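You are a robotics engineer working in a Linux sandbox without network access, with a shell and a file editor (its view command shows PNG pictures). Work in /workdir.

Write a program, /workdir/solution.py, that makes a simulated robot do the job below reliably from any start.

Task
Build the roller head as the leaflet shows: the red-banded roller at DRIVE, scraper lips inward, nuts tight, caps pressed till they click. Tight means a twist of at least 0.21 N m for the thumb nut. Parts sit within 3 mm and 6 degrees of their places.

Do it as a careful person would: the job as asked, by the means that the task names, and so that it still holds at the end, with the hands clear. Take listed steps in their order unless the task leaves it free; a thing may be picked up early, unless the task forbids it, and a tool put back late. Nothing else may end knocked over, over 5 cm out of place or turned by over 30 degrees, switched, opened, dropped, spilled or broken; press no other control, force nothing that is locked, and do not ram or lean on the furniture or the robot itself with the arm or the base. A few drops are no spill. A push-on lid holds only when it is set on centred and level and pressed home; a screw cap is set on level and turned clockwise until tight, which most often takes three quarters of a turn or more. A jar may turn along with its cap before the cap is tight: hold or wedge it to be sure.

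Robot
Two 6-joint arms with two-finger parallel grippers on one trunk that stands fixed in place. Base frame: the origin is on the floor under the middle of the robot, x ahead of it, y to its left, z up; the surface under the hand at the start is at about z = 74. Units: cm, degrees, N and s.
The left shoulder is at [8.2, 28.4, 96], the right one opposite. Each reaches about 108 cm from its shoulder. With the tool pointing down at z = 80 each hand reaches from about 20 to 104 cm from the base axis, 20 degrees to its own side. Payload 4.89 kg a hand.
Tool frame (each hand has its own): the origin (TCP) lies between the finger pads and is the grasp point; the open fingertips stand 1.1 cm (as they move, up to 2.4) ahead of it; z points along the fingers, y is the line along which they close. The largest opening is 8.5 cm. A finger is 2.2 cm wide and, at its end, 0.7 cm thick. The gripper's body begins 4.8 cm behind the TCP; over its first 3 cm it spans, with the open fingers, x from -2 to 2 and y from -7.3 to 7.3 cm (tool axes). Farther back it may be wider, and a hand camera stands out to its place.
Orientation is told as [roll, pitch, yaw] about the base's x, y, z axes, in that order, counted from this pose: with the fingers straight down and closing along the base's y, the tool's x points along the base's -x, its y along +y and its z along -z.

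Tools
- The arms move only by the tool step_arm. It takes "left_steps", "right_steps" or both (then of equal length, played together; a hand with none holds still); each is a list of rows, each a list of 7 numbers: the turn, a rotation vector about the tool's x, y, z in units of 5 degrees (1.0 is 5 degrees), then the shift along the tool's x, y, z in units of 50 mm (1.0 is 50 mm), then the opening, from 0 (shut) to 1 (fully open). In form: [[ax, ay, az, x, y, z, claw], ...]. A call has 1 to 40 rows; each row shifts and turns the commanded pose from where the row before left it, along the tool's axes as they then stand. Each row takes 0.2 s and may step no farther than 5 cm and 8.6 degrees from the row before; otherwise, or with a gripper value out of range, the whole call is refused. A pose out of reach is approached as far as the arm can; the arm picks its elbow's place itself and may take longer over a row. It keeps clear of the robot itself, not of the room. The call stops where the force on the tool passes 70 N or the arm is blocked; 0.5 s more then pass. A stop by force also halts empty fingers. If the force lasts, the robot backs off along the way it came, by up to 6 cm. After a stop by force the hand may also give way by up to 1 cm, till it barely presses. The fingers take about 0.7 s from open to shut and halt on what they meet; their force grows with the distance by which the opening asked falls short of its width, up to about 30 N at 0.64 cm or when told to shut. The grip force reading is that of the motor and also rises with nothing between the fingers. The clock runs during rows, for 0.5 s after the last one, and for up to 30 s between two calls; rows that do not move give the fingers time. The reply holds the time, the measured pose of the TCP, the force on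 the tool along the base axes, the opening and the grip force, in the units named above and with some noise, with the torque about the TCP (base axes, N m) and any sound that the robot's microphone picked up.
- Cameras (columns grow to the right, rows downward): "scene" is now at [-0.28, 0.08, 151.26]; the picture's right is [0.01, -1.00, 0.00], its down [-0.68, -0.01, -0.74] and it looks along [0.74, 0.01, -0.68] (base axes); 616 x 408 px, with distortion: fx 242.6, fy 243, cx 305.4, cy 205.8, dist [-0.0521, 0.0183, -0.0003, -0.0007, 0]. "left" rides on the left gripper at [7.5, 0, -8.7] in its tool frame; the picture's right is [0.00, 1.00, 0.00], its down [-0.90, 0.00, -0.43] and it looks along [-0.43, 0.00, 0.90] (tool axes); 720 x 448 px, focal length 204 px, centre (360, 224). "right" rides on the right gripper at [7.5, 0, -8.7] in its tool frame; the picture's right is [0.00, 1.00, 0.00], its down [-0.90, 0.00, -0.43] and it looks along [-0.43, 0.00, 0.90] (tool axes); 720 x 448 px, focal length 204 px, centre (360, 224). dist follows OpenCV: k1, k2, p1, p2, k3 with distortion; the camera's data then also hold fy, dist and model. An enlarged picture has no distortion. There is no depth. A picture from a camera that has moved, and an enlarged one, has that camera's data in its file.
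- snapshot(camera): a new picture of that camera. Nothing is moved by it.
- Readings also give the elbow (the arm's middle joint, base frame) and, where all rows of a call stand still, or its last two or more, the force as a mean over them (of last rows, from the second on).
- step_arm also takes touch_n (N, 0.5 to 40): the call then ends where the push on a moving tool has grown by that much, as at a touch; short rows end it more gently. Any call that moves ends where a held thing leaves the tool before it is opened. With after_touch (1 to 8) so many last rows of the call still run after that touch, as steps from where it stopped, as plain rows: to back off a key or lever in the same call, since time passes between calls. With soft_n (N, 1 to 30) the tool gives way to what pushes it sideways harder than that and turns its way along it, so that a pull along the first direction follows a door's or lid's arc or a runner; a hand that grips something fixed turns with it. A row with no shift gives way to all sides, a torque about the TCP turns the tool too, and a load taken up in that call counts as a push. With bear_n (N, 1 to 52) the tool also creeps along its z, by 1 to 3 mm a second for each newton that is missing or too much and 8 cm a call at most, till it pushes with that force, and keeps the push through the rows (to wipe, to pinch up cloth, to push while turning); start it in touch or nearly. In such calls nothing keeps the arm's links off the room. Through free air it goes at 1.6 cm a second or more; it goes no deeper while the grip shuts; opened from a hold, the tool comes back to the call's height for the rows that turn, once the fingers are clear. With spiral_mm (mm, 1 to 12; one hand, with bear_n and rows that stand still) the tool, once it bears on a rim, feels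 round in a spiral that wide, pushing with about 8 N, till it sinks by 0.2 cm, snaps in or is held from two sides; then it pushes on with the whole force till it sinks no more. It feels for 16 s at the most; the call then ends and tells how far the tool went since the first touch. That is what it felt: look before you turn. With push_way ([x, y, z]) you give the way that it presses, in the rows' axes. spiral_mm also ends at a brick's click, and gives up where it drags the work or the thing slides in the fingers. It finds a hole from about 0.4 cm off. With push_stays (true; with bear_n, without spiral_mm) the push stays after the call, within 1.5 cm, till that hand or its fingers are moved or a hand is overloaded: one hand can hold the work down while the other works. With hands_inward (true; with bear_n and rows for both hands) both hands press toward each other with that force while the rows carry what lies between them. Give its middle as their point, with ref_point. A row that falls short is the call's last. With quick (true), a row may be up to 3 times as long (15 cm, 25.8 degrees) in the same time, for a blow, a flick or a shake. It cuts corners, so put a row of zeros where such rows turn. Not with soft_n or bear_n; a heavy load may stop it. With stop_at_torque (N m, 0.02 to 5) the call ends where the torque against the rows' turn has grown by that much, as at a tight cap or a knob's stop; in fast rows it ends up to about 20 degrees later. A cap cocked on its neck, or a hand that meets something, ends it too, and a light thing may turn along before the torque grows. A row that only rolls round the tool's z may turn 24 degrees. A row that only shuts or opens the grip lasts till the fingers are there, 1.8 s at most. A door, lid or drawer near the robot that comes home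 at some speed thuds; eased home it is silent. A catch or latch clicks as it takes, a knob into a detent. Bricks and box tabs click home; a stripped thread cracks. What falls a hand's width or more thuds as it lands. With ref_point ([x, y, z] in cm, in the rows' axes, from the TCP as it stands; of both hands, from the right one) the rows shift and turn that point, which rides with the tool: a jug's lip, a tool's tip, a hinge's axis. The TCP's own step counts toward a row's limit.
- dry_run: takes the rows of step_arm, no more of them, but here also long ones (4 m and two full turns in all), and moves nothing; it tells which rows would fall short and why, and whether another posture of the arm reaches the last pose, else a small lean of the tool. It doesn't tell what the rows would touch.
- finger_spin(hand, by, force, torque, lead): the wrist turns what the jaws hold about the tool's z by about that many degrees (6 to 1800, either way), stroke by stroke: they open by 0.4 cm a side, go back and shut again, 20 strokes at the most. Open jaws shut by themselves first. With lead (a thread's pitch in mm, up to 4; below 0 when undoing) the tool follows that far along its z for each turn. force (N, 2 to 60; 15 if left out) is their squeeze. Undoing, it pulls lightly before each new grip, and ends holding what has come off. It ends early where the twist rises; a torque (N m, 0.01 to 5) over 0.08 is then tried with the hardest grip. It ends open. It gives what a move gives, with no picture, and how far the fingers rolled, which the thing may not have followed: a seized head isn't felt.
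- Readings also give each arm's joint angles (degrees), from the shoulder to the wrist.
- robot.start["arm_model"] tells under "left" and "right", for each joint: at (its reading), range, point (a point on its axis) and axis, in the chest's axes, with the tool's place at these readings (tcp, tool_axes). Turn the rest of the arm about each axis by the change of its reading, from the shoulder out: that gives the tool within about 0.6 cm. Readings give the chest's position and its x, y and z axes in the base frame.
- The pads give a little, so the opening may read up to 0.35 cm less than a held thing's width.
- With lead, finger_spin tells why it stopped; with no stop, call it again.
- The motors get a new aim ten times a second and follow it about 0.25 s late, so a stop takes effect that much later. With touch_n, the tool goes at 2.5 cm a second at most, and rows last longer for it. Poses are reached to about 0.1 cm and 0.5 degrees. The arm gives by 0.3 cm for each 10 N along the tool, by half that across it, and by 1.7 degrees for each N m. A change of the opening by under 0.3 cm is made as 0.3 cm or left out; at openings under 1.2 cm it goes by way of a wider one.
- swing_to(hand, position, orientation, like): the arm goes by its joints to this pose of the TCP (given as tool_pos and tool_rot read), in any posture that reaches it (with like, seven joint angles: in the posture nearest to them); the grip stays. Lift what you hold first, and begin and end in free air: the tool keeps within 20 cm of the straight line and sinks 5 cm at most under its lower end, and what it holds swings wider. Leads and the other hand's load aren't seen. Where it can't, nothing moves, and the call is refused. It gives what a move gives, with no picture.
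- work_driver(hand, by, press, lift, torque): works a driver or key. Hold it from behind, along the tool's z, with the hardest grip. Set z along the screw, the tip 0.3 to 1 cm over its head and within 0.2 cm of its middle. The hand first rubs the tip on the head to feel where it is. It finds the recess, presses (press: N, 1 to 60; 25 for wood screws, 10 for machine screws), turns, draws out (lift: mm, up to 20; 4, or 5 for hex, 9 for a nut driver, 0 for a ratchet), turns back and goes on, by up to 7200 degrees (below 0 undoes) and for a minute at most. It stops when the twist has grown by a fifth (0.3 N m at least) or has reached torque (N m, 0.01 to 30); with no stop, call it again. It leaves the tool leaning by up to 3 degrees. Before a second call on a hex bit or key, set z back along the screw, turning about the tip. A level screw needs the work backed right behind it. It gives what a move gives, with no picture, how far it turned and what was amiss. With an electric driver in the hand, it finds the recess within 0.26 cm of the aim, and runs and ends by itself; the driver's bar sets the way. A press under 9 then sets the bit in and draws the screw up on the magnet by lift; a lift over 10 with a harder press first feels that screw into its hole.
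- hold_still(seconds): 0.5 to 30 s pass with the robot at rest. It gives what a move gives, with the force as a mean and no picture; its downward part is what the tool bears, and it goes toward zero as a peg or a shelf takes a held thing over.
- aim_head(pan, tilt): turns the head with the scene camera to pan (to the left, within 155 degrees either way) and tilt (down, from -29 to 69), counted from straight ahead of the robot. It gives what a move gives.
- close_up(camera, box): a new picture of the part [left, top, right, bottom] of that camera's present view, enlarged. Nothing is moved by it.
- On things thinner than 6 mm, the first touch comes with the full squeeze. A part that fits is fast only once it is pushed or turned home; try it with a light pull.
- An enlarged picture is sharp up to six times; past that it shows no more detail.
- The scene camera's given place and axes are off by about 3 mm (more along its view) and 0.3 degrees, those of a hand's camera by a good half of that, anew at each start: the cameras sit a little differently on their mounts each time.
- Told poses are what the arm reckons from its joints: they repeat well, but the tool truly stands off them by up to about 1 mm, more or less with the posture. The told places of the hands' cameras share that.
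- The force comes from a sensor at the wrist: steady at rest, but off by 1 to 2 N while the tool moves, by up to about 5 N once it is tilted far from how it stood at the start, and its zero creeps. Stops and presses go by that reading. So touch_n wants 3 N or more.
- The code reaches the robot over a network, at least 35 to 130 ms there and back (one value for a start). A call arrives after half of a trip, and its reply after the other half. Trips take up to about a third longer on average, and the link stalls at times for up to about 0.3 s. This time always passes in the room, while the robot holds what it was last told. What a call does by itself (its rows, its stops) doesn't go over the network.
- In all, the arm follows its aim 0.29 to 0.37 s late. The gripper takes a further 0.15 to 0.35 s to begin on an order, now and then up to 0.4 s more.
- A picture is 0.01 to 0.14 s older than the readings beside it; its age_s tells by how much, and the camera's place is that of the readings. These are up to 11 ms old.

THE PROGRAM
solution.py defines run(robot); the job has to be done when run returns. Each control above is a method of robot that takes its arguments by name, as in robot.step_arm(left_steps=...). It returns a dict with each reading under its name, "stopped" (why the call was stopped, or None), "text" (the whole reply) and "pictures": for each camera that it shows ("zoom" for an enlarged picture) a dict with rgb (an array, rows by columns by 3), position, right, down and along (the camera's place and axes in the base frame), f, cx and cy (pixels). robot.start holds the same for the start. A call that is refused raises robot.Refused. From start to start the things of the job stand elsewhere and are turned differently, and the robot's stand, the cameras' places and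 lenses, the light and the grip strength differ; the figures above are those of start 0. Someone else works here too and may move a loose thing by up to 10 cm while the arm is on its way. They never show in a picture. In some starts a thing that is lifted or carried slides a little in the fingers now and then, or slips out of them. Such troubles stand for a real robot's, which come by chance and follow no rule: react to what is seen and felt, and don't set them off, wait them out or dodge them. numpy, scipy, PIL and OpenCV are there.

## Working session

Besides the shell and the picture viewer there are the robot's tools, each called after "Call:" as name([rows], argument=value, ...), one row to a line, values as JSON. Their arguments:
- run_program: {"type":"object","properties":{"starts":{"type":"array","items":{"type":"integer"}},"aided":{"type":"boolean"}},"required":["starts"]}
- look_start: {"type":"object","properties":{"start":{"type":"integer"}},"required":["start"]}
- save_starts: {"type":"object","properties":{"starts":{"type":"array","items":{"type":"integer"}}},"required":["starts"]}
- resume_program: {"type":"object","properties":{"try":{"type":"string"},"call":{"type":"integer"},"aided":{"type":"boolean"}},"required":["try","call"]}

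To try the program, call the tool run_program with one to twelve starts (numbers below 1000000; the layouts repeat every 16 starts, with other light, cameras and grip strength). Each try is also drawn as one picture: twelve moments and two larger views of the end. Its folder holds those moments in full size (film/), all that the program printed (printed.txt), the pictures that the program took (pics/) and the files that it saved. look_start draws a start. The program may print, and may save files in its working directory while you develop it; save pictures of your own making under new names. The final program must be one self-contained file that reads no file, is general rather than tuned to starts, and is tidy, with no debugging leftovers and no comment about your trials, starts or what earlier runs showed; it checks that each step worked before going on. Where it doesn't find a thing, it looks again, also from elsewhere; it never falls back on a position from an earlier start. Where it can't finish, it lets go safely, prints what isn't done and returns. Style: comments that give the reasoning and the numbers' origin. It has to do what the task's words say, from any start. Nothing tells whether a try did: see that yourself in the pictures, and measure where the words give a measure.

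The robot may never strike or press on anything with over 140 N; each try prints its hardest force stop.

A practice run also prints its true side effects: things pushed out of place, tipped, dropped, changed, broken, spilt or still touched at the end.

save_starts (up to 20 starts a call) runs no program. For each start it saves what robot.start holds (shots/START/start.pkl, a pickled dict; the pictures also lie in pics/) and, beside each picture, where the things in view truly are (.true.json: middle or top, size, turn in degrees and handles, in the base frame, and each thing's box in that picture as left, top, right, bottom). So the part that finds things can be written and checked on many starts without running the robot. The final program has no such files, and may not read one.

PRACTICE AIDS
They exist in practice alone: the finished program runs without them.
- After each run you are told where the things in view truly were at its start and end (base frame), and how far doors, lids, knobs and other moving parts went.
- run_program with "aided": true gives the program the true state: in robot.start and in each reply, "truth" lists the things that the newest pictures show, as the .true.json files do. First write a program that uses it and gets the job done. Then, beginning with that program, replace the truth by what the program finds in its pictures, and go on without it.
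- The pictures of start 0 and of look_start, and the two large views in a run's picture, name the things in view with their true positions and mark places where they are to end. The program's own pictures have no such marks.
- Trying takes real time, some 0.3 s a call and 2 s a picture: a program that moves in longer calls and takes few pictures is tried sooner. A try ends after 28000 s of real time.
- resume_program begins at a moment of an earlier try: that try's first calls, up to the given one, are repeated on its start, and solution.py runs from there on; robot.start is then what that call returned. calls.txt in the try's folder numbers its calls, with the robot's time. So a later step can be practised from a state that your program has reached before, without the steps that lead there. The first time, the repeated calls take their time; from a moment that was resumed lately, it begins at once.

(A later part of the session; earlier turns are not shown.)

```bash
cd /workdir && cat src/l_plan.py | grep -v -e '^ *LOG(' -e '# DEV$'
```

```text
# ---------------------------------------------------------------------------
# Choosing a grasp that works at both ends of a move
#
# Costs only rank what is possible.  One unit is about as bad as leaning the tool by
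# 30 degrees, or as passing something at 1 mm.
# ---------------------------------------------------------------------------

SPARE = 0.55  # how far each finger stands off a part before it shuts and after it opens
TOUCH = 0.07  # a gap under this may be a touch, as the tool stands off its told pose by so much


class Hold:
    """The tool's pose in a part's axes, with the width that it grips.

    The fingers come and go along the tool's z, and are clear of the part standoff cm back.
    """

    def __init__(self, kind, pose, width, cost=0.0):
        self.pose, self.width, self.cost = pose, width, cost
        self.opening = round(width + 2 * SPARE, 1)
        body = apply(inverse(pose), kind.skin)
        nearest = body[abs(body[:, 0]) < PAD + 1.5, 2].min()
        self.standoff = np.clip(fingertip(width) - nearest + 1.5, 3.5, 9.0)

    def resembles(self, other):
        return self.width == other.width and self.pose[:3, 2] @ other.pose[:3, 2] > 0.97


def holds_on(kind, width, band, spots, facings=(np.eye(4),), cost=0.0, beside=(0,)):
    """Holds on two sides of a part, width apart, that it offers in a band of heights.

    The closing line runs near one of the spots, and the tool leans about it, which is how
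    an arm gains reach.  beside tells where the pads are touched, left and right of a spot.
    """
    holds, tip, height = [], fingertip(width), band[1] - band[0]
    contacts = np.array([[(x, y, z) for z in np.linspace(*band, 41)]
                         for x in beside for y in (width / 2, -width / 2)])
    aside, depth = np.array(list(itertools.product(
        (0, 0.4, -0.4, 0.75, -0.75), (*np.arange(-0.3, 0.75, 0.1), 1.0, 1.4, 2.0)))).T
    slides = np.array([shift(x, 0, z - tip) for x, z in zip(aside, depth)])
    tips = np.array([(x, y, tip, 0) for x in (-PAD, PAD) for y in (-width / 2, width / 2)])
    shut, spread = hand_balls(round(width + 0.4, 1)), hand_balls(round(width + 2 * SPARE, 1))
    swept = np.concatenate([shut] + [spread - [0, 0, back, 0] for back in (1.5, 3, 5, 7)])
    either_end = kind.same[:, 2, 2].min() < 0
    leans = range(-90, 91, 10) if either_end else range(-180, 180, 10)
    for spot, facing, lean in itertools.product(spots, facings, leans):
        upright = shift(*spot[:2], 0) @ turn(Z, bearing(facing[:3, 0]))
        base = shift(spot) @ facing @ turn(Y, lean) @ DOWN
        x, _, z = np.moveaxis(apply(inverse(base) @ upright, contacts) - slides[:, None, None, :3, 3], -1, 0)
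        # A line of contact that runs along the tips' edge has to lie well behind it, or it rolls out.
        edge = tip - 0.03 - 0.3 * ramp(abs(np.sin(np.radians(lean))), 0.6, 1) * (kind is not PLATE)
        # How much of the shortest line of contact is on the pads; more than their width is no gain.
        on_pads = (abs(x) < PAD - 0.1) & (z < edge) & (z > tip - 3.6)
        covered = on_pads.mean(2).min(1) * height / min(height, 2 * PAD)
        costs = cost + 8 * np.maximum(0.85 - covered, 0) ** 2
        costs += 0.6 * abs(aside) + 0.3 * np.maximum(0.7 - depth, 0)
        # A dearer hold is worth keeping only if its tips stay farther from some floor.
        poses, shallowest = base @ slides, np.full(3, np.inf)
        forward = np.sign((inverse(upright) @ base)[:3, 2].round(3))
        reaches = (carried(inverse(upright) @ poses, tips)[..., :3] * forward).max(1)
        for index in np.argsort(costs):
            if covered[index] > 0.27 and (reaches[index] < shallowest - TOUCH).any():
                balls = carried(poses[index, None], swept)[0]
                gaps = kind.shape.distance(balls[:, :3]) - balls[:, 3]
                if (gaps > np.where(balls[:, 3] > 0, 0.4, 0.1)).all():  # only the pads may come close
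                    holds.append(Hold(kind, poses[index], width, costs[index]))
                    shallowest = np.minimum(shallowest, reaches[index])
    return holds


@functools.lru_cache(maxsize=None)
def holds_of(kind):
    """All holds of a kind, but for those that its symmetry gives.  The sizes are the shapes'."""
    if kind in ROLLERS:  # by the shaft or by the barrel
        return (holds_on(kind, 1.2, (BARREL_TOP, SQUARE_FOOT), [11.6 * Z])
                + holds_on(kind, 5.0, (1.7, 10.5), [z * Z for z in (6.5, 8.0, 9.3)], cost=1.0))
    if kind is SCRAPER:  # by its flanks, or across the lip
        return (holds_on(kind, 2.0, (0, 9.6), [z * Z for z in (6.0, 8.2)], spins(360, 180))
                + holds_on(kind, 3.76, (0, 9.6), [(0.88, 0, 8.6)], [turn(Z, 90), turn(Z, -90)], 3.0))
    if kind is PLATE:  # a skew grip bites on two opposite edges; it serves only to gain reach
        spots = [(x, 0, 0.5) for x in (0, 2.6, -2.6, 7.3, -7.3)]
        return [hold for skew in (0, 8, -8, 12, -12, 15, -15)
                for hold in holds_on(kind, 5.4, (0, 1.0), spots, [turn(X, skew)], abs(skew) / 2, (-0.3, 0.3))]
    if kind is GEAR:  # best with each pad on two teeth, so that it cannot rock
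        astride = [turn(Z, TOOTH / 2) @ spin for spin in spins(90, TOOTH)]
        return (holds_on(kind, 5.75, (0, 1.0), [0.5 * Z], astride, beside=(-0.55, 0.55))
                + holds_on(kind, 5.8, (0, 1.0), [0.5 * Z], spins(90, TOOTH), 3.0))
    if kind is SPROCKET:  # by its hub, or by its teeth when the hub is underneath
        return (holds_on(kind, 2.4, (0.4, 1.35), [0.9 * Z], spins(90, 15))
                + holds_on(kind, 4.35, (0, 0.4), [0.2 * Z], spins(90, 30), 6.0))
    if kind is BUSH:
        return holds_on(kind, 2.6, (1.0, 1.8), [1.4 * Z])
    if kind is NUT:
        return holds_on(kind, 2.8, (0.5, 1.5), [1.0 * Z])
    return holds_on(kind, 1.8, (0, 1.2), [0.6 * Z])


def crowding(gaps):
    """What it costs to pass so near some things (the first axis); infinite at a touch."""
    return np.where(gaps > TOUCH, (0.25 / (np.maximum(gaps, 0) + 0.15)) ** 2, np.inf).sum(0)


def backed(tools, backs):
    """Tool poses drawn back along their own z."""
    tools = tools.copy()
    tools[..., :3, 3] -= np.asarray(backs)[..., None] * tools[..., :3, 2]
    return tools


def lifted(tools, rises):
    tools = tools.copy()
    tools[..., 2, 3] += rises
    return tools


class Berth:
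    """One end of a move: an arm at a part's pose, which the part leaves or joins from rise cm above.

    There is a row for each hold, and a column for each of the part's symmetries and each height
    from which it may be let drop if the fingers lack room.  twists are turns about the upright
    that must stay possible there.  strain is what the posture costs.  The neighbours take far
    longer to reckon with: bounds counts in only the fingertips, and best() the whole arm.
    """

    STEEPEST = 62  # the tool's lean from upright at which the wrist nears the table

    def __init__(self, arm, thing, holds, pose, rise, drops=(0,), twists=(), grace=0.0):
        self.arm, self.thing, self.holds = arm, thing, holds
        self.pose, self.rise, self.grace = pose, rise, grace
        kind = thing.kind
        self.drops = np.repeat(drops, len(kind.same))
        self.twists = [turn_about(pose[:3, 3], Z, twist) for twist in twists]
        likes = np.tile(pose @ kind.same, (len(drops), 1, 1))
        self.tools = lifted(likes @ np.array([hold.pose for hold in holds])[:, None], self.drops)
        lean = np.degrees(np.arccos(np.clip(-self.tools[..., 2, 2], -1, 1)))
        index = np.nonzero(lean < self.STEEPEST)
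        tools, drops = self.tools[index], self.drops[index[1]]
        backs = np.array([hold.standoff for hold in holds])[index[0]]
        joints = arm.linkage.joints([tools, backed(tools, backs), lifted(tools, rise - drops),
                                     *(twist @ tools for twist in self.twists)])
        # Near a limit there would be no room left to correct the aim.
        elbow, yaw, roll = joints[..., 2], abs(joints[..., 4] - 90), abs(joints[..., 5])
        costs = 3 * (ramp(elbow, 42, 14) ** 2 + 2 * ramp(elbow, 17, 14)
                     + ramp(yaw, 45, 68) ** 2 + ramp(roll, 140, 171) ** 2).max(0)
        costs += (lean[index] / 30) ** 2 + roll[0] / 600 + (drops > 0) * (3 + drops)
        # Weight beside the grip pries a part round between the pads, and a roller is heavy.
        lever = np.linalg.norm((backed(tools, -1.5)[:, :3, 3] - apply(pose, kind.middle))[:, :2], axis=1)
        costs += (lever / 3) ** 2 + 25 * ramp(lever, 3.5, 5) * (kind in ROLLERS)
        self.strain = np.full(self.tools.shape[:2], np.inf)
        self.strain[index] = np.where(arm.linkage.usable(joints).all(0), costs, np.inf)

    def bounds(self):
        bounds, widths = self.strain.copy(), np.array([round(hold.width, 1) for hold in self.holds])
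        for width in np.unique(widths):
            index = np.isfinite(bounds) & (widths == width)[:, None]
            tips = hand_balls(width)[hand_balls(width)[:, 2] == fingertip(width)]
            if index.any():
                gaps = self.arm.bench.gaps(carried(self.tools[index], tips), [self.thing])
                bounds[index] += crowding(gaps + self.grace)
        return bounds

    def best(self, index, limit=np.inf):
        """The least cost under limit with which a hold can be used here, and the column for it."""
        hold, best, order = self.holds[index], (np.inf, None), np.argsort(self.bounds[index])
        for some in (order[:2], order[2:7], order[7:]):
            some = some[self.bounds[index, some] < min(limit, best[0])]
            if not len(some):
                break
            tools = self.tools[index, some]
            empty = [backed(tools, back) for back in np.linspace(0, hold.standoff, 4)]
            empty += [twist @ tools for twist in self.twists]
            laden = [lifted(tools, share * (self.rise - self.drops[some])) for share in (0, 0.5, 1)]
            openings = [hold.opening] * len(empty) + [round(hold.width, 1)] * len(laden)
            gaps = self.arm.gaps(np.concatenate(empty + laden), np.repeat(openings, len(some)), [self.thing])
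            gaps = gaps.reshape(len(gaps), len(openings), -1).min(1)
            costs = self.strain[index, some] + crowding(gaps + self.grace)
            if costs.min() < best[0]:
                best = costs.min(), some[costs.argmin()]
        return best


class Move:
    """The cheapest hold with which one arm takes a part from one berth to another."""

    def __init__(self, start, end, extra=0.0, seat=None):
        self.start, self.end, self.seat = start, end, seat
        self.arm, self.thing = start.arm, start.thing
        # A hold like one that has failed is dearer, so that the next attempt is a different one.
        self.costs = extra + np.array([hold.cost + 2 * sum(map(hold.resembles, self.thing.failed))
                                       for hold in start.holds])
        self.least = (self.costs + start.strain.min(1) + end.strain.min(1)).min()
        self.cost, self.hold, self.pick = np.inf, None, None

    def solve(self, limit=np.inf):
        """Tries the holds in the order of their bounds, till none can cost less than limit."""
        if self.least >= limit:
            return self.cost
        starts = self.start.bounds.min(1)
        bounds = self.costs + starts + self.end.bounds.min(1)
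        for index in np.argsort(bounds):
            limit = min(limit, self.cost - 0.1)
            if bounds[index] >= limit:
                break
            there, _ = self.end.best(index, limit - self.costs[index] - starts[index])
            if there < limit:
                here, column = self.start.best(index, limit - self.costs[index] - there)
                if self.costs[index] + there + here < self.cost:
                    self.cost, self.hold = self.costs[index] + there + here, self.start.holds[index]
                    self.pick = self.start.tools[index, column]
        return self.cost


def cheapest(moves, limit=np.inf):
    best = None
    for move in sorted(moves, key=lambda move: move.least):
        if move.solve(limit) < limit:
            best, limit = move, move.cost
    return best


class Planner:
    """Finds the next move that brings a part to its seat, or nearer to being put there."""

    LIFT = 3.0  # frees a part from the mats' rings and pegs, which stand 2 cm high
    DETOUR = 6.0  # the cost of setting a part down on the way and taking it anew

    def __init__(self, bench, arms):
        self.bench, self.arms = bench, arms

    # ----- moves -----

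    def berths(self, thing, pose, rise=LIFT, drops=(0,), twists=()):
        return [Berth(arm, thing, holds_of(thing.kind), pose, rise, drops, twists) for arm in self.arms]

    def pickups(self, thing):
        """The berths where a part lies.  It has to go up farther if a shaft or stud passes through it."""
        bench, rise = self.bench, self.LIFT
        tips = [apply(bench.frame.pose, [x, 0, STUD_TOP]) for x in (POST, -POST)]
        tips += [apply(roller.pose, roller.kind.height * Z) for roller in bench.all(*ROLLERS) if roller.built]
        for tip in tips:
            if thing.gaps(points_as_balls(tip - np.arange(0, 12, 0.3)[:, None] * Z)[None])[0] < 0:
                rise = max(rise, tip[2] - thing.hull()[:, 2].min() + Seat.HOVER)
        return self.berths(thing, thing.pose, rise)

    def free_places(self, thing, rest):
        """Poses on level ground well clear of all else: near each arm, and between them."""
        bench, kind = self.bench, thing.kind
        pose = rest @ shift(-kind.middle)
        hull = apply(pose, kind.hull)
        ends, spots = np.array([hull.min(0) - 1, hull.max(0) + 1]), []
        verge = 2 if kind is PLATE else 5  # what can roll or topple stays farther from the table's edge
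        for spot in itertools.product(np.arange(62, 96, 2.5), np.arange(-50, 51, 2.5), [0]):  # in easy reach
            floors = [bench.floor(BUSH, end) for end in ends + spot]  # a bush rests on no rails
            if floors[0] == floors[1] and min(map(bench.inside, ends + spot)) > verge:
                spots.append(spot + floors[0] * Z)
        spots = np.array(spots)
        # From 3 cm over the footprint nothing is nearer than the floor, if the place is free.
        footprint = np.unique(np.round(apply(pose, kind.skin) * [1, 1, 0]), axis=0)
        balls = np.pad(spots[:, None] + footprint + 3 * Z, ((0, 0), (0, 0), (0, 1)))
        spots = spots[bench.gaps(balls, [thing]).min(0) > 2.6]
        if not len(spots):
            return []
        poses = np.array([shift(spot - hull[:, 2].min() * Z) @ pose for spot in spots])
        left, right = (np.linalg.norm(poses[:, :3, 3] - arm.linkage.base, axis=1) for arm in self.arms)
        measures = np.maximum(left, right), left + 0.5 * right, right + 0.5 * left, left, right
        return poses[sorted({far.argmin() for far in measures})]

    @staticmethod
    def drops(kind):
        """From how high a part may be let go onto level ground."""
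        return 0, 1.0 if kind is PLATE else 0.4

    @staticmethod
    def wobble(kind):
        """The cost of standing a part up; a roller would balance on a foot 1 cm wide."""
        return 6.0 * (kind in ROLLERS)

    def next_move(self, things, seats):
        """The best move for one of these parts: straight to a seat, or to a place on the way."""
        # Parts near the frame go first: they get harder to reach as it is built up.
        apart = np.array([np.linalg.norm(thing.middle - self.bench.frame.middle) / 5 for thing in things])
        extra = dict(zip(things, np.minimum(apart - apart.min(), 4)))
        starts = {thing: self.pickups(thing) for thing in things}
        ends = {(thing, seat): self.berths(thing, seat.pose(), seat.rise, seat.drops, seat.twists)
                for thing in things for seat in seats}
        best = cheapest([Move(*pair, extra[thing], seat)
                         for thing, seat in ends for pair in zip(starts[thing], ends[thing, seat])])
        limit = (best.cost if best else 80) - self.DETOUR
        for thing in things if limit > 4 else ():  # two moves hardly ever cost less than 4
            goals = [end for seat in seats for end in ends[thing, seat]]
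            detour, cost = self.detour(thing, starts[thing], goals, limit - extra[thing])
            if detour:
                best, limit = detour, cost + extra[thing]
        return best

    def detour(self, thing, starts, ends, limit):
        """The first leg of the cheapest way by a free place, and the cost of the whole way."""
        kind, best, ways = thing.kind, None, []
        rests = spins({PLATE: 180, SCRAPER: 360}.get(kind, 30), 30)
        if thing.tilt > 45:  # it may have to be laid down once more, pointing another way
            # By its sizes, a wheel that is let go on its rim at under 77 degrees falls over, hub up.
            side = turn(Y, 68 if kind in (GEAR, SPROCKET) else 90) @ turn(Z, 90)
            rests += [spin @ side for spin in spins(360, 45)]
        for rest in rests:
            upright = rest[2, 2] > 0.5
            # A stop that leads to no seat may still bring the part nearer to upright.
            blind = 30 + 10 * (not upright) if thing.tilt > (45 if upright else 135) else np.inf
            for pose in self.free_places(thing, rest):
                stops = self.berths(thing, pose, drops=self.drops(kind))
                there = [Move(*pair, upright * self.wobble(kind)) for pair in zip(starts, stops)]
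                onward = [Move(*pair) for pair in zip(itertools.cycle(self.berths(thing, pose)), ends)]
                least = min(move.least for move in there) + min(blind, *(move.least for move in onward))
                ways.append((least, blind, there, onward))
        for least, blind, there, onward in sorted(ways, key=lambda way: way[0]):
            first = least < limit - 1 and cheapest(there, limit)
            if first:
                second = cheapest(onward, limit - first.cost)
                cost = first.cost + (second.cost if second else blind)
                if cost < limit:
                    best, limit = first, cost
        return best, limit

    def clearing(self, thing):
        """The move that lays a part on a free place, the same side up."""
        starts, drops = self.pickups(thing), self.drops(thing.kind)
        rest = min(thing.kind.rests, key=lambda rest: angle_between(rest[2, :3], thing.pose[2, :3]))
        places = [pose for spin in spins(360, 45) for pose in self.free_places(thing, spin @ rest)]
        return cheapest([Move(*pair) for pose in places
                         for pair in zip(starts, self.berths(thing, pose, drops=drops))])

    def unblocking(self, things):
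        """For parts that are hemmed in, a move that takes one of them away, or else a neighbour."""
        skin = points_as_balls(np.concatenate([apply(thing.pose, thing.kind.skin) for thing in things]))
        gaps = {other: other.gaps(skin[None])[0] for other in self.bench.things if other.loose}
        moves = (self.clearing(other) for other in sorted(gaps, key=gaps.get) if gaps[other] < 2.5)
        return next(filter(None, moves), None)

    # ----- with the part in the fingers -----

    def landing(self, arm, places, seat=None, drops=None):
        """Among (pose, cost) pairs, the best pose for the load as it is held, and its drop onto it."""
        thing, best = arm.load, (np.inf, None, None)
        terms = (seat.rise, seat.drops, seat.twists) if seat else (self.LIFT, drops or self.drops(thing.kind))
        for pose, extra in places:
            # The grace keeps a tight plan from failing on the 1 mm by which a grasp differs from it.
            berth = Berth(arm, thing, [arm.hold], pose, *terms, grace=0.15)
            cost, column = berth.best(0, best[0] - extra)
            if cost + extra < best[0]:
                drop = berth.drops[column]
                best = cost + extra, shift(-drop * Z) @ berth.tools[0, column] @ arm.grasp, drop
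        if best[1] is None:
            raise Trouble(f"the {thing.kind.name} sits badly in the fingers")
        return best[1:]

    @staticmethod
    def hover(arm, pose):
        """The tool's pose that holds the load so, or within 3 degrees of it at the end of the reach."""
        across, tool = np.cross(pose[:3, 3] - arm.linkage.base, Z), pose @ inverse(arm.grasp)
        tools = np.array([turn_about(pose[:3, 3], across, lean) @ tool for lean in range(4)])
        return tools[arm.reaches(tools).argmax()]

    def refuges(self, arm):
        """Where a load can be got rid of: whence it came, upright or lying elsewhere, or just anyhow."""
        thing = arm.load
        rests = [(spin @ rest, cost) for spin in spins(360, 45)
                 for rest, cost in ((np.eye(4), 2 + self.wobble(thing.kind)), (turn(Y, 90) @ turn(Z, 90), 6))]
        rests += [(placed(spin @ DOWN @ arm.grasp, 0), 30) for spin in spins(360, 90)]
        places = [(pose, cost) for rest, cost in rests for pose in self.free_places(thing, rest)]
        return [(arm.origin, 0)] + places

    # ----- pressing, sliding and screwing -----

    def pressings(self, point, opening, rise, without=()):
        """(cost, arm, tool pose) for each way to put the lowest edge of the fingertips on a point."""
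        ways = []
        for arm, lean, aside in itertools.product(self.arms, range(0, 61, 5), range(-150, 181, 30)):
            facing = turn(Z, bearing(point - arm.linkage.base) + aside) @ turn(Y, -lean) @ DOWN
            tool = shift(point) @ facing @ shift(-PAD * (lean > 0), 0, -fingertip(opening))
            way = np.array([shift(height * Z) @ tool for height in (0, rise)])
            if arm.reaches(way).all():
                cost = lean / 10 + abs(aside) / 90 + 1.5 * arm.parked
                ways.append((cost + crowding(arm.gaps(way, opening, without).min(1)), arm, tool))
        return sorted((way for way in ways if way[0] < np.inf), key=lambda way: way[0])

    def outlets(self, thing):
        """(merit, direction) for each way that a part can slide 5 cm; room and nearness count."""
        bench, skin = self.bench, points_as_balls(apply(thing.pose, thing.kind.skin))
        skin = skin[skin[:, 2] > skin[:, 2].min() + 0.3]  # the rest is as near to its floor wherever it goes
        others = [thing, *(mat for mat in bench.all(*MATS) if bench.lies_on(mat, thing.middle))]
        sides = thing.pose[:3, :3].T * np.ptp(thing.kind.hull, axis=0)[:, None]
        lengthwise = max(sides, key=lambda side: np.hypot(*side[:2]))
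        for way in apply(turn(Z, bearing(lengthwise)), circle(12)):
            path = np.array([shift(far * way) for far in range(6)])
            rooms = bench.gaps(carried(path, skin), others)[1:].min(0, initial=AMPLE)
            merit = rooms.mean() + rooms[-1] / 2 - 0.5 * way @ unit(thing.middle * [1, 1, 0])
            for place, tried in thing.slid:  # what has left it where it was is not done again
                merit -= 3 * ramp(way @ tried, 0.5, 1) * (np.linalg.norm(place - thing.middle) < 1.5)
            on_table = bench.inside(thing.middle + 5 * way) > thing.kind.radius + 2
            if on_table and rooms.min() >= min(0, rooms[0] - 0.1):
                yield merit, way

    def sliding(self, thing):
        """How shut fingers slide a part into the open: the arm, the tool's pose, stroke and run-up.

        They push it from behind, or else they bear on its top and need no run-up.
        """
        hull, radius, tops, options = thing.hull(), thing.kind.radius, [], []
        for offset in np.r_[[0 * Z], 0.5 * radius * circle(6)]:
            column = thing.middle + offset + np.arange(radius, -radius, -0.05)[:, None] * Z
            inside = column[thing.gaps(points_as_balls(column)[:, None]) < 0]
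            if len(inside):
                tops += [(cost / 10 + 1 + 0.3 * np.linalg.norm(offset), arm, tool, 0.0)
                         for cost, arm, tool in self.pressings(inside[0], 0.0, 1.5, [thing])[:4]]
        for merit, way in self.outlets(thing):
            behind = thing.middle + way * (((hull - thing.middle) @ way).min() - 2 * PAD)
            behind[2] = hull[:, 2].min() + 0.3
            # A round part slips off fingers that do not face the way they go.
            pushes = [(cost / 10 + 2 * abs(tool[:3, 1] @ way), arm, tool, 2 * PAD)
                      for cost, arm, tool in self.pressings(behind, 0.0, np.ptp(hull[:, 2]) + 1.5)]
            for cost, arm, tool, run_up in sorted(tops + pushes, key=lambda option: option[0])[:12]:
                path = np.array([shift(far * way) @ tool for far in np.arange(0, 5.1 + run_up, 0.5)])
                free = arm.reaches(path) & (arm.gaps(path, 0.0, [thing]).min(0) > TOUCH)
                far = 0.5 * (np.append(free, False).argmin() - 1)
                if far > run_up + 1:
                    options.append((merit - cost + (far - run_up) / 2, (arm, tool, far * way, run_up)))
        if not options:
            raise Trouble(f"no way to get at the {thing.kind.name}")
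        return max(options, key=lambda option: option[0])[1]

    def stroke(self, nut, seat):
        """The arm and hold that turn a nut farthest at a time, and the bearings that they pass."""
        bearings, best = np.arange(360, -360, -8), (-np.inf, None)
        for arm, hold in itertools.product(self.arms, holds_of(NUT)):
            lean = angle_between(hold.pose[:3, 2], -Z)
            merit = -3 * lean - 100 * hold.cost - 20 * arm.parked  # in degrees of stroke, of 240 at most
            if lean > 45 or merit + 240 < best[0]:
                continue
            tools = shift(seat.pose()[:3, 3]) @ np.array(spins(-360, -8)) @ hold.pose
            high = lifted(tools, seat.depth)
            joints = arm.linkage.joints([tools, high, backed(high, hold.standoff)])
            free = (arm.linkage.usable(joints) & (joints[..., 2] > 22)).all(0)
            if free.any():
                free[free] = arm.gaps(tools[free], hold.opening, [nut]).min(0) > 0.25
            for is_free, run in itertools.groupby(zip(np.tile(free, 2), bearings), key=lambda pair: pair[0]):
                run = [angle for _, angle in run][:31]
                if is_free and len(run) > 4 and merit + run[0] - run[-1] > best[0]:
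                    best = merit + run[0] - run[-1], (arm, hold, np.array(run))
        if best[1] is None:
            raise Trouble("no room to turn the nut")
        return best[1]
```

Call:
run_program(starts=[1000,1001,1002,1003,1004,1005,1006,1007])

```text
start 1000: the program ran to its end; ended at 1484 s after 857 calls; force stops 0; side effects: none; picture: runs/032_start1000/film.png
truly, at the start (base frame, cm): roller head frame middle [86.7, -5.5, 81.3], turned -90.0 degrees; bronze bush middle [71.6, -1.4, 74.9], turned -138.0 degrees; bronze bush middle [96.1, 20.3, 75.7], turned -59.0 degrees; bronze bush middle [73.3, -8.5, 74.9], turned -24.0 degrees; bronze bush middle [94.2, 33.7, 75.7], turned -42.0 degrees; idle roller middle [103.5, 24.7, 81.5], turned -87.0 degrees; roller scraper middle [85.2, 34.6, 79.6], turned -58.0 degrees; nylon gear middle [70.6, -16.1, 74.7], turned 107.0 degrees; drive roller middle [95.4, 11.0, 82.2], turned -41.0 degrees; roller scraper middle [86.7, 21.3, 79.6], turned -79.0 degrees; nylon gear middle [84.2, -34.3, 75.5], turned 36.0 degrees; bearing plate middle [95.2, -37.5, 76.3], turned -86.0 degrees; chain sprocket middle [97.1, -8.2, 74.7], turned -128.0 degrees; thumb nut middle [78.8, -19.9, 74.8], turned -129.0 degrees; green shaft cap middle [80.8, -43.3, 75.5], turned 173.0 degrees; thumb nut middle [69.1, -34.5, 74.8], turned -6.0 degrees
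truly, at the end (base frame, cm): roller head frame middle [86.7, -5.5, 81.3], turned -90.0 degrees; bronze bush middle [86.7, -2.9, 76.1], turned 146.0 degrees; bronze bush middle [86.7, -8.1, 76.1], turned -9.0 degrees; bronze bush middle [86.7, -8.2, 87.1], turned -102.0 degrees; idle roller middle [86.8, -2.9, 82.9], turned -135.0 degrees; roller scraper middle [86.7, -12.6, 81.0], turned 90.0 degrees; nylon gear middle [86.7, -2.9, 88.7], turned 135.0 degrees; drive roller middle [86.7, -8.2, 83.6], turned -59.0 degrees; roller scraper middle [86.7, 1.7, 81.0], turned -90.0 degrees; nylon gear middle [86.7, -8.2, 88.7], turned -58.0 degrees; bearing plate middle [86.7, -5.6, 86.7], turned 90.0 degrees; chain sprocket middle [86.7, -8.1, 90.1], turned -149.0 degrees; thumb nut middle [86.7, -13.5, 88.0], turned -141.0 degrees; green shaft cap middle [86.8, -2.9, 90.2], turned -156.0 degrees; thumb nut middle [86.7, 2.5, 88.0], turned 8.0 degrees; red shaft cap middle [86.7, -8.2, 91.6], turned 29.0 degrees
Setback: the idle roller has shifted in the fingers.
The roller head is built.

start 1001: the program ran to its end; ended at 1610 s after 893 calls; force stops 0; side effects: none; picture: runs/032_start1001/film.png
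truly, at the start (base frame, cm): roller head frame middle [86.3, -1.2, 81.3], turned 84.0 degrees; bronze bush middle [71.2, 9.3, 74.9], turned 57.0 degrees; bronze bush middle [68.4, 45.3, 74.9], turned -35.0 degrees; bronze bush middle [75.0, -0.8, 74.9], turned -71.0 degrees; bronze bush middle [66.9, -7.0, 74.9], turned 80.0 degrees; idle roller middle [94.8, 32.9, 81.5], turned -175.0 degrees; roller scraper middle [76.8, 38.7, 79.6], turned 18.0 degrees; nylon gear middle [75.3, -50.1, 74.7], turned -82.0 degrees; drive roller middle [98.2, 25.7, 82.2], turned 107.0 degrees; roller scraper middle [83.4, 29.0, 79.6], turned -50.0 degrees; nylon gear middle [76.6, -33.7, 75.5], turned -87.0 degrees; bearing plate middle [88.7, -29.5, 76.3], turned -90.0 degrees; chain sprocket middle [101.5, -29.0, 74.7], turned -7.0 degrees; thumb nut middle [74.1, -16.8, 75.6], turned 146.0 degrees; green shaft cap middle [64.1, -31.2, 74.7], turned 95.0 degrees; thumb nut middle [65.1, -21.8, 74.8], turned -127.0 degrees
truly, at the end (base frame, cm): roller head frame middle [86.2, -1.2, 81.3], turned 84.0 degrees; bronze bush middle [86.5, 1.4, 76.1], turned 50.0 degrees; bronze bush middle [86.6, 1.4, 87.1], turned -71.0 degrees; bronze bush middle [86.0, -3.7, 76.1], turned -52.0 degrees; bronze bush middle [86.0, -3.8, 87.1], turned 96.0 degrees; idle roller middle [86.0, -3.7, 82.9], turned 145.0 degrees; roller scraper middle [85.5, -8.3, 81.0], turned 84.0 degrees; nylon gear middle [86.6, 1.4, 88.7], turned -11.0 degrees; drive roller middle [86.6, 1.4, 83.6], turned 80.0 degrees; roller scraper middle [87.0, 6.0, 81.0], turned -96.0 degrees; nylon gear middle [86.0, -3.7, 88.7], turned -36.0 degrees; bearing plate middle [86.3, -1.2, 86.7], turned -96.0 degrees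; chain sprocket middle [86.5, 1.4, 90.1], turned -9.0 degrees; thumb nut middle [85.4, -9.1, 88.0], turned 111.0 degrees; green shaft cap middle [86.0, -3.7, 90.2], turned 105.0 degrees; thumb nut middle [87.1, 6.8, 88.0], turned -160.0 degrees
Setback: the scraper slipped out of the fingers.
Setback: the red cap slipped out of the fingers.
The roller head is built.

start 1002: the program ran to its end; ended at 1584 s after 896 calls; force stops 0; side effects: none; picture: runs/032_start1002/film.png
truly, at the start (base frame, cm): roller head frame middle [84.5, -4.6, 81.3], turned 46.0 degrees; bronze bush middle [69.2, 10.5, 74.9], turned -178.0 degrees; bronze bush middle [64.3, 26.9, 74.9], turned 38.0 degrees; bronze bush middle [65.7, 15.4, 74.9], turned 12.0 degrees; bronze bush middle [97.4, 9.1, 74.9], turned 82.0 degrees; idle roller middle [94.0, 38.9, 82.3], turned -56.0 degrees; roller scraper middle [87.6, 40.1, 79.6], turned -75.0 degrees; nylon gear middle [67.7, 0.1, 74.7], turned -178.0 degrees; drive roller middle [94.0, 22.3, 83.0], turned -24.0 degrees; roller scraper middle [78.0, 30.3, 79.6], turned -88.0 degrees; nylon gear middle [82.0, -30.8, 75.5], turned -89.0 degrees; bearing plate middle [92.0, -30.2, 76.3], turned -89.0 degrees; chain sprocket middle [76.2, -50.7, 74.7], turned 55.0 degrees; thumb nut middle [67.3, -6.4, 74.8], turned -50.0 degrees; green shaft cap middle [65.7, -34.2, 74.7], turned -161.0 degrees; thumb nut middle [73.2, -26.2, 75.6], turned -14.0 degrees
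truly, at the end (base frame, cm): roller head frame middle [84.5, -4.6, 81.3], turned 46.0 degrees; bronze bush middle [82.7, -6.4, 76.1], turned 168.0 degrees; bronze bush middle [86.3, -2.8, 87.1], turned 6.0 degrees; bronze bush middle [82.6, -6.5, 87.1], turned -1.0 degrees; bronze bush middle [86.3, -2.8, 76.1], turned 81.0 degrees; idle roller middle [82.6, -6.4, 82.9], turned -89.0 degrees; roller scraper middle [89.4, 0.5, 81.0], turned -134.0 degrees; nylon gear middle [82.6, -6.4, 88.7], turned -179.0 degrees; drive roller middle [86.3, -2.8, 83.6], turned -54.0 degrees; roller scraper middle [79.5, -9.7, 81.0], turned 45.0 degrees; nylon gear middle [86.3, -2.8, 88.7], turned -56.0 degrees; bearing plate middle [84.5, -4.6, 86.7], turned -134.0 degrees; chain sprocket middle [86.3, -2.8, 90.1], turned 126.0 degrees; thumb nut middle [78.9, -10.3, 88.0], turned -106.0 degrees; green shaft cap middle [82.6, -6.4, 90.2], turned -145.0 degrees; thumb nut middle [90.1, 1.1, 88.0], turned 11.0 degrees
Setback: the red cap is no longer where it was.
The roller head is built.

start 1003: the program ran to its end; ended at 1651 s after 960 calls; force stops 0; side effects: none; picture: runs/032_start1003/film.png
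truly, at the start (base frame, cm): roller head frame middle [84.3, 1.1, 81.3], turned -8.0 degrees; bronze bush middle [73.6, 43.2, 75.7], turned 38.0 degrees; bronze bush middle [88.7, 13.3, 74.9], turned -110.0 degrees; bronze bush middle [88.7, 33.0, 75.7], turned -130.0 degrees; bronze bush middle [98.8, 29.8, 74.9], turned 118.0 degrees; idle roller middle [98.9, 39.0, 81.5], turned 43.0 degrees; roller scraper middle [80.7, 43.7, 79.6], turned -134.0 degrees; nylon gear middle [76.1, -40.0, 75.1], turned 82.0 degrees; drive roller middle [83.7, 15.4, 76.7], turned 134.0 degrees; roller scraper middle [79.2, 28.6, 79.6], turned -90.0 degrees; nylon gear middle [79.8, -28.8, 75.5], turned 60.0 degrees; bearing plate middle [88.7, -24.5, 76.3], turned -90.0 degrees; chain sprocket middle [68.6, -4.9, 74.7], turned 147.0 degrees; thumb nut middle [80.4, -10.1, 74.8], turned -121.0 degrees; green shaft cap middle [68.2, -25.6, 75.5], turned -124.0 degrees; thumb nut middle [63.0, -13.3, 74.8], turned -92.0 degrees
truly, at the end (base frame, cm): roller head frame middle [84.3, 1.1, 81.3], turned -8.0 degrees; bronze bush middle [86.8, 0.8, 87.1], turned -2.0 degrees; bronze bush middle [81.7, 1.5, 76.1], turned -132.0 degrees; bronze bush middle [86.8, 0.8, 76.1], turned 116.0 degrees; bronze bush middle [81.7, 1.5, 87.1], turned 94.0 degrees; idle roller middle [81.7, 1.4, 82.9], turned 23.0 degrees; roller scraper middle [91.3, 0.2, 81.0], turned 172.0 degrees; nylon gear middle [86.8, 0.8, 88.7], turned -161.0 degrees; drive roller middle [86.8, 0.8, 83.6], turned 20.0 degrees; roller scraper middle [77.2, 2.0, 81.0], turned -8.0 degrees; nylon gear middle [81.7, 1.5, 88.7], turned 22.0 degrees; bearing plate middle [84.2, 1.1, 86.7], turned 172.0 degrees; chain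 sprocket middle [86.9, 0.8, 90.1], turned 110.0 degrees; thumb nut middle [76.3, 2.2, 88.0], turned 157.0 degrees; green shaft cap middle [81.7, 1.4, 90.2], turned -116.0 degrees; thumb nut middle [92.2, 0.1, 88.0], turned -81.0 degrees
Setback: the nut is no longer where it was.
The roller head is built.

start 1004: the program ran to its end; ended at 1389 s after 811 calls; force stops 0; side effects: none; picture: runs/032_start1004/film.png
truly, at the start (base frame, cm): roller head frame middle [84.5, 7.9, 81.3], turned -158.0 degrees; bronze bush middle [72.7, 21.0, 74.9], turned -154.0 degrees; bronze bush middle [96.2, 56.1, 74.9], turned -113.0 degrees; bronze bush middle [69.7, 28.8, 74.9], turned 69.0 degrees; bronze bush middle [78.6, 57.8, 74.9], turned 67.0 degrees; idle roller middle [101.5, 43.8, 81.5], turned 81.0 degrees; roller scraper middle [90.3, 56.4, 75.9], turned -13.0 degrees; nylon gear middle [101.4, -22.7, 75.1], turned -96.0 degrees; drive roller middle [94.8, 28.6, 83.0], turned -26.0 degrees; roller scraper middle [87.7, 39.8, 79.6], turned -4.0 degrees; nylon gear middle [81.4, -22.8, 75.5], turned 115.0 degrees; bearing plate middle [93.7, -19.5, 76.3], turned -90.0 degrees; chain sprocket middle [83.7, -12.5, 75.5], turned 34.0 degrees; thumb nut middle [69.7, -1.1, 74.8], turned 49.0 degrees; green shaft cap middle [70.4, -24.4, 74.7], turned -46.0 degrees; thumb nut middle [71.4, -19.8, 75.1], turned 161.0 degrees
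truly, at the end (base frame, cm): roller head frame middle [84.5, 7.9, 81.3], turned -158.0 degrees; bronze bush middle [86.9, 8.9, 87.1], turned -136.0 degrees; bronze bush middle [86.9, 8.8, 76.1], turned 52.0 degrees; bronze bush middle [82.1, 6.9, 87.1], turned 29.0 degrees; idle roller middle [86.9, 8.8, 82.9], turned 70.0 degrees; roller scraper middle [91.1, 10.6, 81.0], turned -157.0 degrees; nylon gear middle [82.1, 6.9, 88.7], turned -38.0 degrees; drive roller middle [82.1, 6.9, 83.6], turned -38.0 degrees; roller scraper middle [77.8, 5.2, 81.0], turned 22.0 degrees; nylon gear middle [86.9, 8.8, 88.7], turned 161.0 degrees; bearing plate middle [84.5, 7.9, 86.7], turned -158.0 degrees; chain sprocket middle [82.1, 6.9, 90.1], turned 51.0 degrees; thumb nut middle [77.1, 4.8, 88.0], turned 90.0 degrees; green shaft cap middle [86.9, 8.8, 90.2], turned -16.0 degrees; thumb nut middle [91.9, 10.9, 88.0], turned -36.0 degrees; red shaft cap middle [82.1, 6.9, 91.6], turned 62.0 degrees
The roller head is built.

start 1005: the program ran to its end; ended at 1677 s after 946 calls; force stops 0; side effects: none; picture: runs/032_start1005/film.png
truly, at the start (base frame, cm): roller head frame middle [86.9, 9.6, 81.3], turned 12.0 degrees; bronze bush middle [95.4, 51.0, 75.7], turned 38.0 degrees; bronze bush middle [80.7, 20.3, 74.9], turned -9.0 degrees; bronze bush middle [84.7, 51.0, 75.7], turned 7.0 degrees; idle roller middle [94.7, 30.4, 77.3], turned 17.0 degrees; roller scraper middle [76.6, 42.7, 79.6], turned 178.0 degrees; nylon gear middle [80.0, -12.5, 75.3], turned 30.0 degrees; drive roller middle [79.8, 28.1, 77.3], turned 106.0 degrees; roller scraper middle [85.6, 38.6, 79.6], turned 24.0 degrees; nylon gear middle [94.1, -23.1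, 75.5], turned 76.0 degrees; bearing plate middle [102.0, -22.3, 76.3], turned -91.0 degrees; chain sprocket middle [76.1, -24.3, 74.7], turned -83.0 degrees; thumb nut middle [76.6, -2.4, 74.8], turned -108.0 degrees; green shaft cap middle [85.6, -25.8, 75.5], turned 166.0 degrees; thumb nut middle [82.0, -19.7, 75.6], turned 19.0 degrees; red shaft cap middle [90.2, -29.6, 75.5], turned 118.0 degrees
truly, at the end (base frame, cm): roller head frame middle [86.9, 9.6, 81.3], turned 12.0 degrees; bronze bush middle [84.4, 9.1, 87.1], turned 19.0 degrees; bronze bush middle [84.4, 9.1, 76.1], turned -12.0 degrees; bronze bush middle [89.5, 10.2, 76.1], turned -132.0 degrees; idle roller middle [84.4, 9.1, 82.9], turned 161.0 degrees; roller scraper middle [93.9, 11.0, 81.0], turned -168.0 degrees; nylon gear middle [84.4, 9.1, 88.7], turned 161.0 degrees; drive roller middle [89.5, 10.2, 83.6], turned 11.0 degrees; roller scraper middle [80.0, 8.1, 81.0], turned 12.0 degrees; nylon gear middle [89.5, 10.2, 88.7], turned 99.0 degrees; bearing plate middle [86.9, 9.7, 86.7], turned -168.0 degrees; chain sprocket middle [89.5, 10.2, 90.1], turned -80.0 degrees; thumb nut middle [79.1, 8.0, 88.0], turned -123.0 degrees; green shaft cap middle [84.4, 9.1, 90.2], turned -168.0 degrees; thumb nut middle [94.8, 11.3, 88.0], turned 31.0 degrees; red shaft cap middle [89.5, 10.2, 91.6], turned 142.0 degrees
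The roller head is built.

start 1006: the program ran to its end; ended at 1695 s after 885 calls; force stops 0; side effects: none; picture: runs/032_start1006/film.png
truly, at the start (base frame, cm): roller head frame middle [81.6, -0.6, 81.3], turned -178.0 degrees; bronze bush middle [90.7, 37.3, 74.9], turned -160.0 degrees; bronze bush middle [81.6, 37.8, 74.9], turned -76.0 degrees; bronze bush middle [77.2, -13.5, 74.9], turned -155.0 degrees; bronze bush middle [96.2, -9.6, 74.9], turned 62.0 degrees; idle roller middle [102.6, 28.3, 81.5], turned -75.0 degrees; roller scraper middle [81.1, 30.3, 79.6], turned -103.0 degrees; nylon gear middle [79.0, -55.0, 74.7], turned -127.0 degrees; drive roller middle [89.3, 11.7, 83.0], turned 109.0 degrees; roller scraper middle [85.4, 18.9, 79.6], turned -81.0 degrees; nylon gear middle [83.7, -35.0, 75.5], turned -90.0 degrees; bearing plate middle [93.7, -34.5, 76.3], turned -90.0 degrees; chain sprocket middle [91.5, -17.2, 74.7], turned 159.0 degrees; thumb nut middle [68.7, -9.1, 74.8], turned -118.0 degrees; green shaft cap middle [70.9, -38.0, 74.9], turned 55.0 degrees; thumb nut middle [68.0, -33.8, 74.8], turned 66.0 degrees
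truly, at the end (base frame, cm): roller head frame middle [81.6, -0.6, 81.3], turned -178.0 degrees; bronze bush middle [84.3, -0.5, 87.1], turned 166.0 degrees; bronze bush middle [79.0, -0.7, 87.1], turned -89.0 degrees; bronze bush middle [79.0, -0.7, 76.1], turned -137.0 degrees; bronze bush middle [84.2, -0.5, 76.1], turned 79.0 degrees; idle roller middle [84.3, -0.5, 82.9], turned -87.0 degrees; roller scraper middle [88.7, -0.4, 81.0], turned -178.0 degrees; nylon gear middle [79.0, -0.7, 88.7], turned -78.0 degrees; drive roller middle [79.0, -0.7, 83.6], turned 104.0 degrees; roller scraper middle [74.6, -0.9, 81.0], turned 2.0 degrees; nylon gear middle [84.3, -0.5, 88.7], turned -88.0 degrees; bearing plate middle [81.6, -0.6, 86.7], turned -178.0 degrees; chain sprocket middle [79.0, -0.7, 90.1], turned -167.0 degrees; thumb nut middle [73.6, -0.9, 88.0], turned -139.0 degrees; green shaft cap middle [84.3, -0.5, 90.2], turned 163.0 degrees; thumb nut middle [89.6, -0.4, 88.0], turned 101.0 degrees
Setback: the frame has moved.
Setback: the frame has moved.
The roller head is built.

start 1007: the program ran to its end; ended at 1431 s after 800 calls; force stops 0; side effects: none; picture: runs/032_start1007/film.png
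truly, at the start (base frame, cm): roller head frame middle [87.6, -2.0, 81.3], turned -93.0 degrees; bronze bush middle [75.5, 44.8, 74.9], turned 49.0 degrees; bronze bush middle [96.8, -5.4, 74.9], turned 136.0 degrees; bronze bush middle [97.5, 2.4, 74.9], turned 10.0 degrees; bronze bush middle [86.5, 46.3, 74.9], turned -92.0 degrees; idle roller middle [94.6, 47.8, 76.5], turned -179.0 degrees; roller scraper middle [79.8, 35.0, 79.6], turned -3.0 degrees; nylon gear middle [74.4, 4.8, 74.7], turned -116.0 degrees; drive roller middle [85.9, 16.1, 83.0], turned -156.0 degrees; roller scraper middle [79.7, 19.1, 79.6], turned -94.0 degrees; nylon gear middle [86.0, -39.5, 75.5], turned -84.0 degrees; bearing plate middle [95.9, -38.0, 76.3], turned -84.0 degrees; chain sprocket middle [70.5, -7.2, 74.7], turned 154.0 degrees; thumb nut middle [76.4, -19.2, 74.8], turned -32.0 degrees; green shaft cap middle [75.2, -40.3, 75.5], turned 76.0 degrees; thumb nut middle [68.7, -25.2, 74.8], turned 141.0 degrees
truly, at the end (base frame, cm): roller head frame middle [87.6, -2.0, 81.3], turned -93.0 degrees; bronze bush middle [87.7, 0.5, 87.1], turned 17.0 degrees; bronze bush middle [87.7, 0.5, 76.1], turned 148.0 degrees; bronze bush middle [87.5, -4.7, 76.1], turned -37.0 degrees; bronze bush middle [87.5, -4.7, 87.1], turned -140.0 degrees; idle roller middle [87.7, 0.5, 82.9], turned -48.0 degrees; roller scraper middle [87.3, -9.1, 81.0], turned 87.0 degrees; nylon gear middle [87.8, 0.5, 88.7], turned -137.0 degrees; drive roller middle [87.5, -4.7, 83.6], turned -170.0 degrees; roller scraper middle [87.9, 5.0, 81.0], turned -93.0 degrees; nylon gear middle [87.5, -4.7, 88.7], turned 8.0 degrees; bearing plate middle [87.6, -2.1, 86.7], turned 87.0 degrees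; chain sprocket middle [87.5, -4.7, 90.1], turned -170.0 degrees; thumb nut middle [87.2, -10.0, 88.0], turned -45.0 degrees; green shaft cap middle [87.7, 0.5, 90.2], turned 118.0 degrees; thumb nut middle [88.0, 5.9, 88.0], turned 157.0 degrees
Setback: the bush is no longer where it was.
The roller head is built.
```

```bash
cd /workdir && ls runs/032_start1000 runs/032_start1000/film | head -40; python -c "
from PIL import Image; print(Image.open('runs/032_start1000/film.png').size)"; ls runs/032_start1000/pics | tail -5; cat dev/env.py | head -40
```

```text
runs/032_start1000:
calls.txt
film
film.png
pics
printed.txt
solution.py

runs/032_start1000/film:
00_0s.png
01_53s.png
02_105s.png
03_157s.png
04_223s.png
05_348s.png
06_488s.png
07_759s.png
08_890s.png
09_1046s.png
10_1289s.png
11_1484s.png
(1280, 1000)
900_zoom.png
907_zoom.json
907_zoom.png
914_zoom.json
914_zoom.png
import glob,pickle,json,sys,time,os
import numpy as np
np.set_printoptions(precision=2, suppress=True, linewidth=200)
def LOG(*a): print(*a)
for _f in sorted(glob.glob('/workdir/src/*.py')): exec(compile(open(_f).read(),_f,'exec'))
def records(d):
    if not os.path.isdir(d): d=sorted(glob.glob(f'/workdir/runs/{d}')or glob.glob(f'/workdir/runs/{d}*'))[-1]
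    f=open(d+'/rec.pkl','rb')
    while True:
        try: yield pickle.load(f)[:3]
        except (EOFError,pickle.UnpicklingError): return
def decoded(r): return {**r,'pictures':{k:{**p,'rgb':cv2.imdecode(p['rgb'],1)[...,::-1].copy()} for k,p in r['pictures'].items()}}
def overlay(v,things,k=1,gamma=1,col=(0,0,255)):
    im=cv2.resize(np.uint8(255*(v.rgb[...,::-1]/255)**gamma),None,fx=k,fy=k,interpolation=cv2.INTER_CUBIC)
    for shape,pose in things:
        for p in v.outline(shape,pose,600)[1]: cv2.circle(im,tuple(np.round(((p+.5)*k-.5)*8).astype(int)),5,col,-1,cv2.LINE_AA,3)
    return im
def grid(ims,cols,out='dev/a.png',size=None):
    w,h=size or (max(i.shape[1] for i in ims),max(i.shape[0] for i in ims)); o=[]
    for i in ims:
        k=min(w/i.shape[1],h/i.shape[0]); i=cv2.resize(i,None,fx=k,fy=k,interpolation=cv2.INTER_AREA if k<1 else cv2.INTER_CUBIC)[:h,:w]
        c=np.zeros((h,w,3),np.uint8); c[:i.shape[0],:i.shape[1]]=i; o.append(c)
    while len(o)%cols: o.append(o[0]*0)
    cv2.imwrite(out,np.vstack([np.hstack(o[i:i+cols]) for i in range(0,len(o),cols)]))
def loadviews(d):
    T,S=pickle.load(open(sorted(glob.glob(f'/workdir/runs/{d}')or glob.glob(f'/workdir/runs/{d}*'))[-1]+'/views.pkl','rb'))
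    for e in S:
        e['view']=View(cv2.imdecode(e['png'],1),e['pose'],e['f'],e['c'],[(finger_shape(8.5),e['tool']@SIDEWAYS)] if 'tool' in e else [])
    return T,S
KINDS={'roller head frame':FRAME,'bronze bush':BUSH,'idle roller':IDLE,'drive roller':DRIVE,'roller scraper':SCRAPER,'bearing plate':PLATE,'thumb nut':NUT,'nylon gear':GEAR,'chain sprocket':SPROCKET,'green shaft cap':GREEN_CAP,'red shaft cap':RED_CAP}
def truepose(t):
    k=KINDS[t['name']]; R=turn(Z,t['yaw']); c=(k.hull.min(0)+k.hull.max(0))/2
    return shift(t['centre'])@R@shift(-c)
BYNAME={k.name:k for k in (*FIXTURES,FRAME,*PARTS)}
class FakeLink:
    def __init__(s,start): s.robot=s; s.start=start; s.reply=dict(start)
def loadbench(n):
    o,T,_=pickle.load(open(f'/workdir/dev/benches/{n}.pkl','rb')); b=Bench(); b.outline=o; b.things=[Thing(BYNAME[k],p,True) for k,p,_ in T]
    link=FakeLink(pickle.load(open(f'/workdir/shots/{n}/start.pkl','rb')))
    return b,[Arm(link,h,b) for h in HANDS]
```

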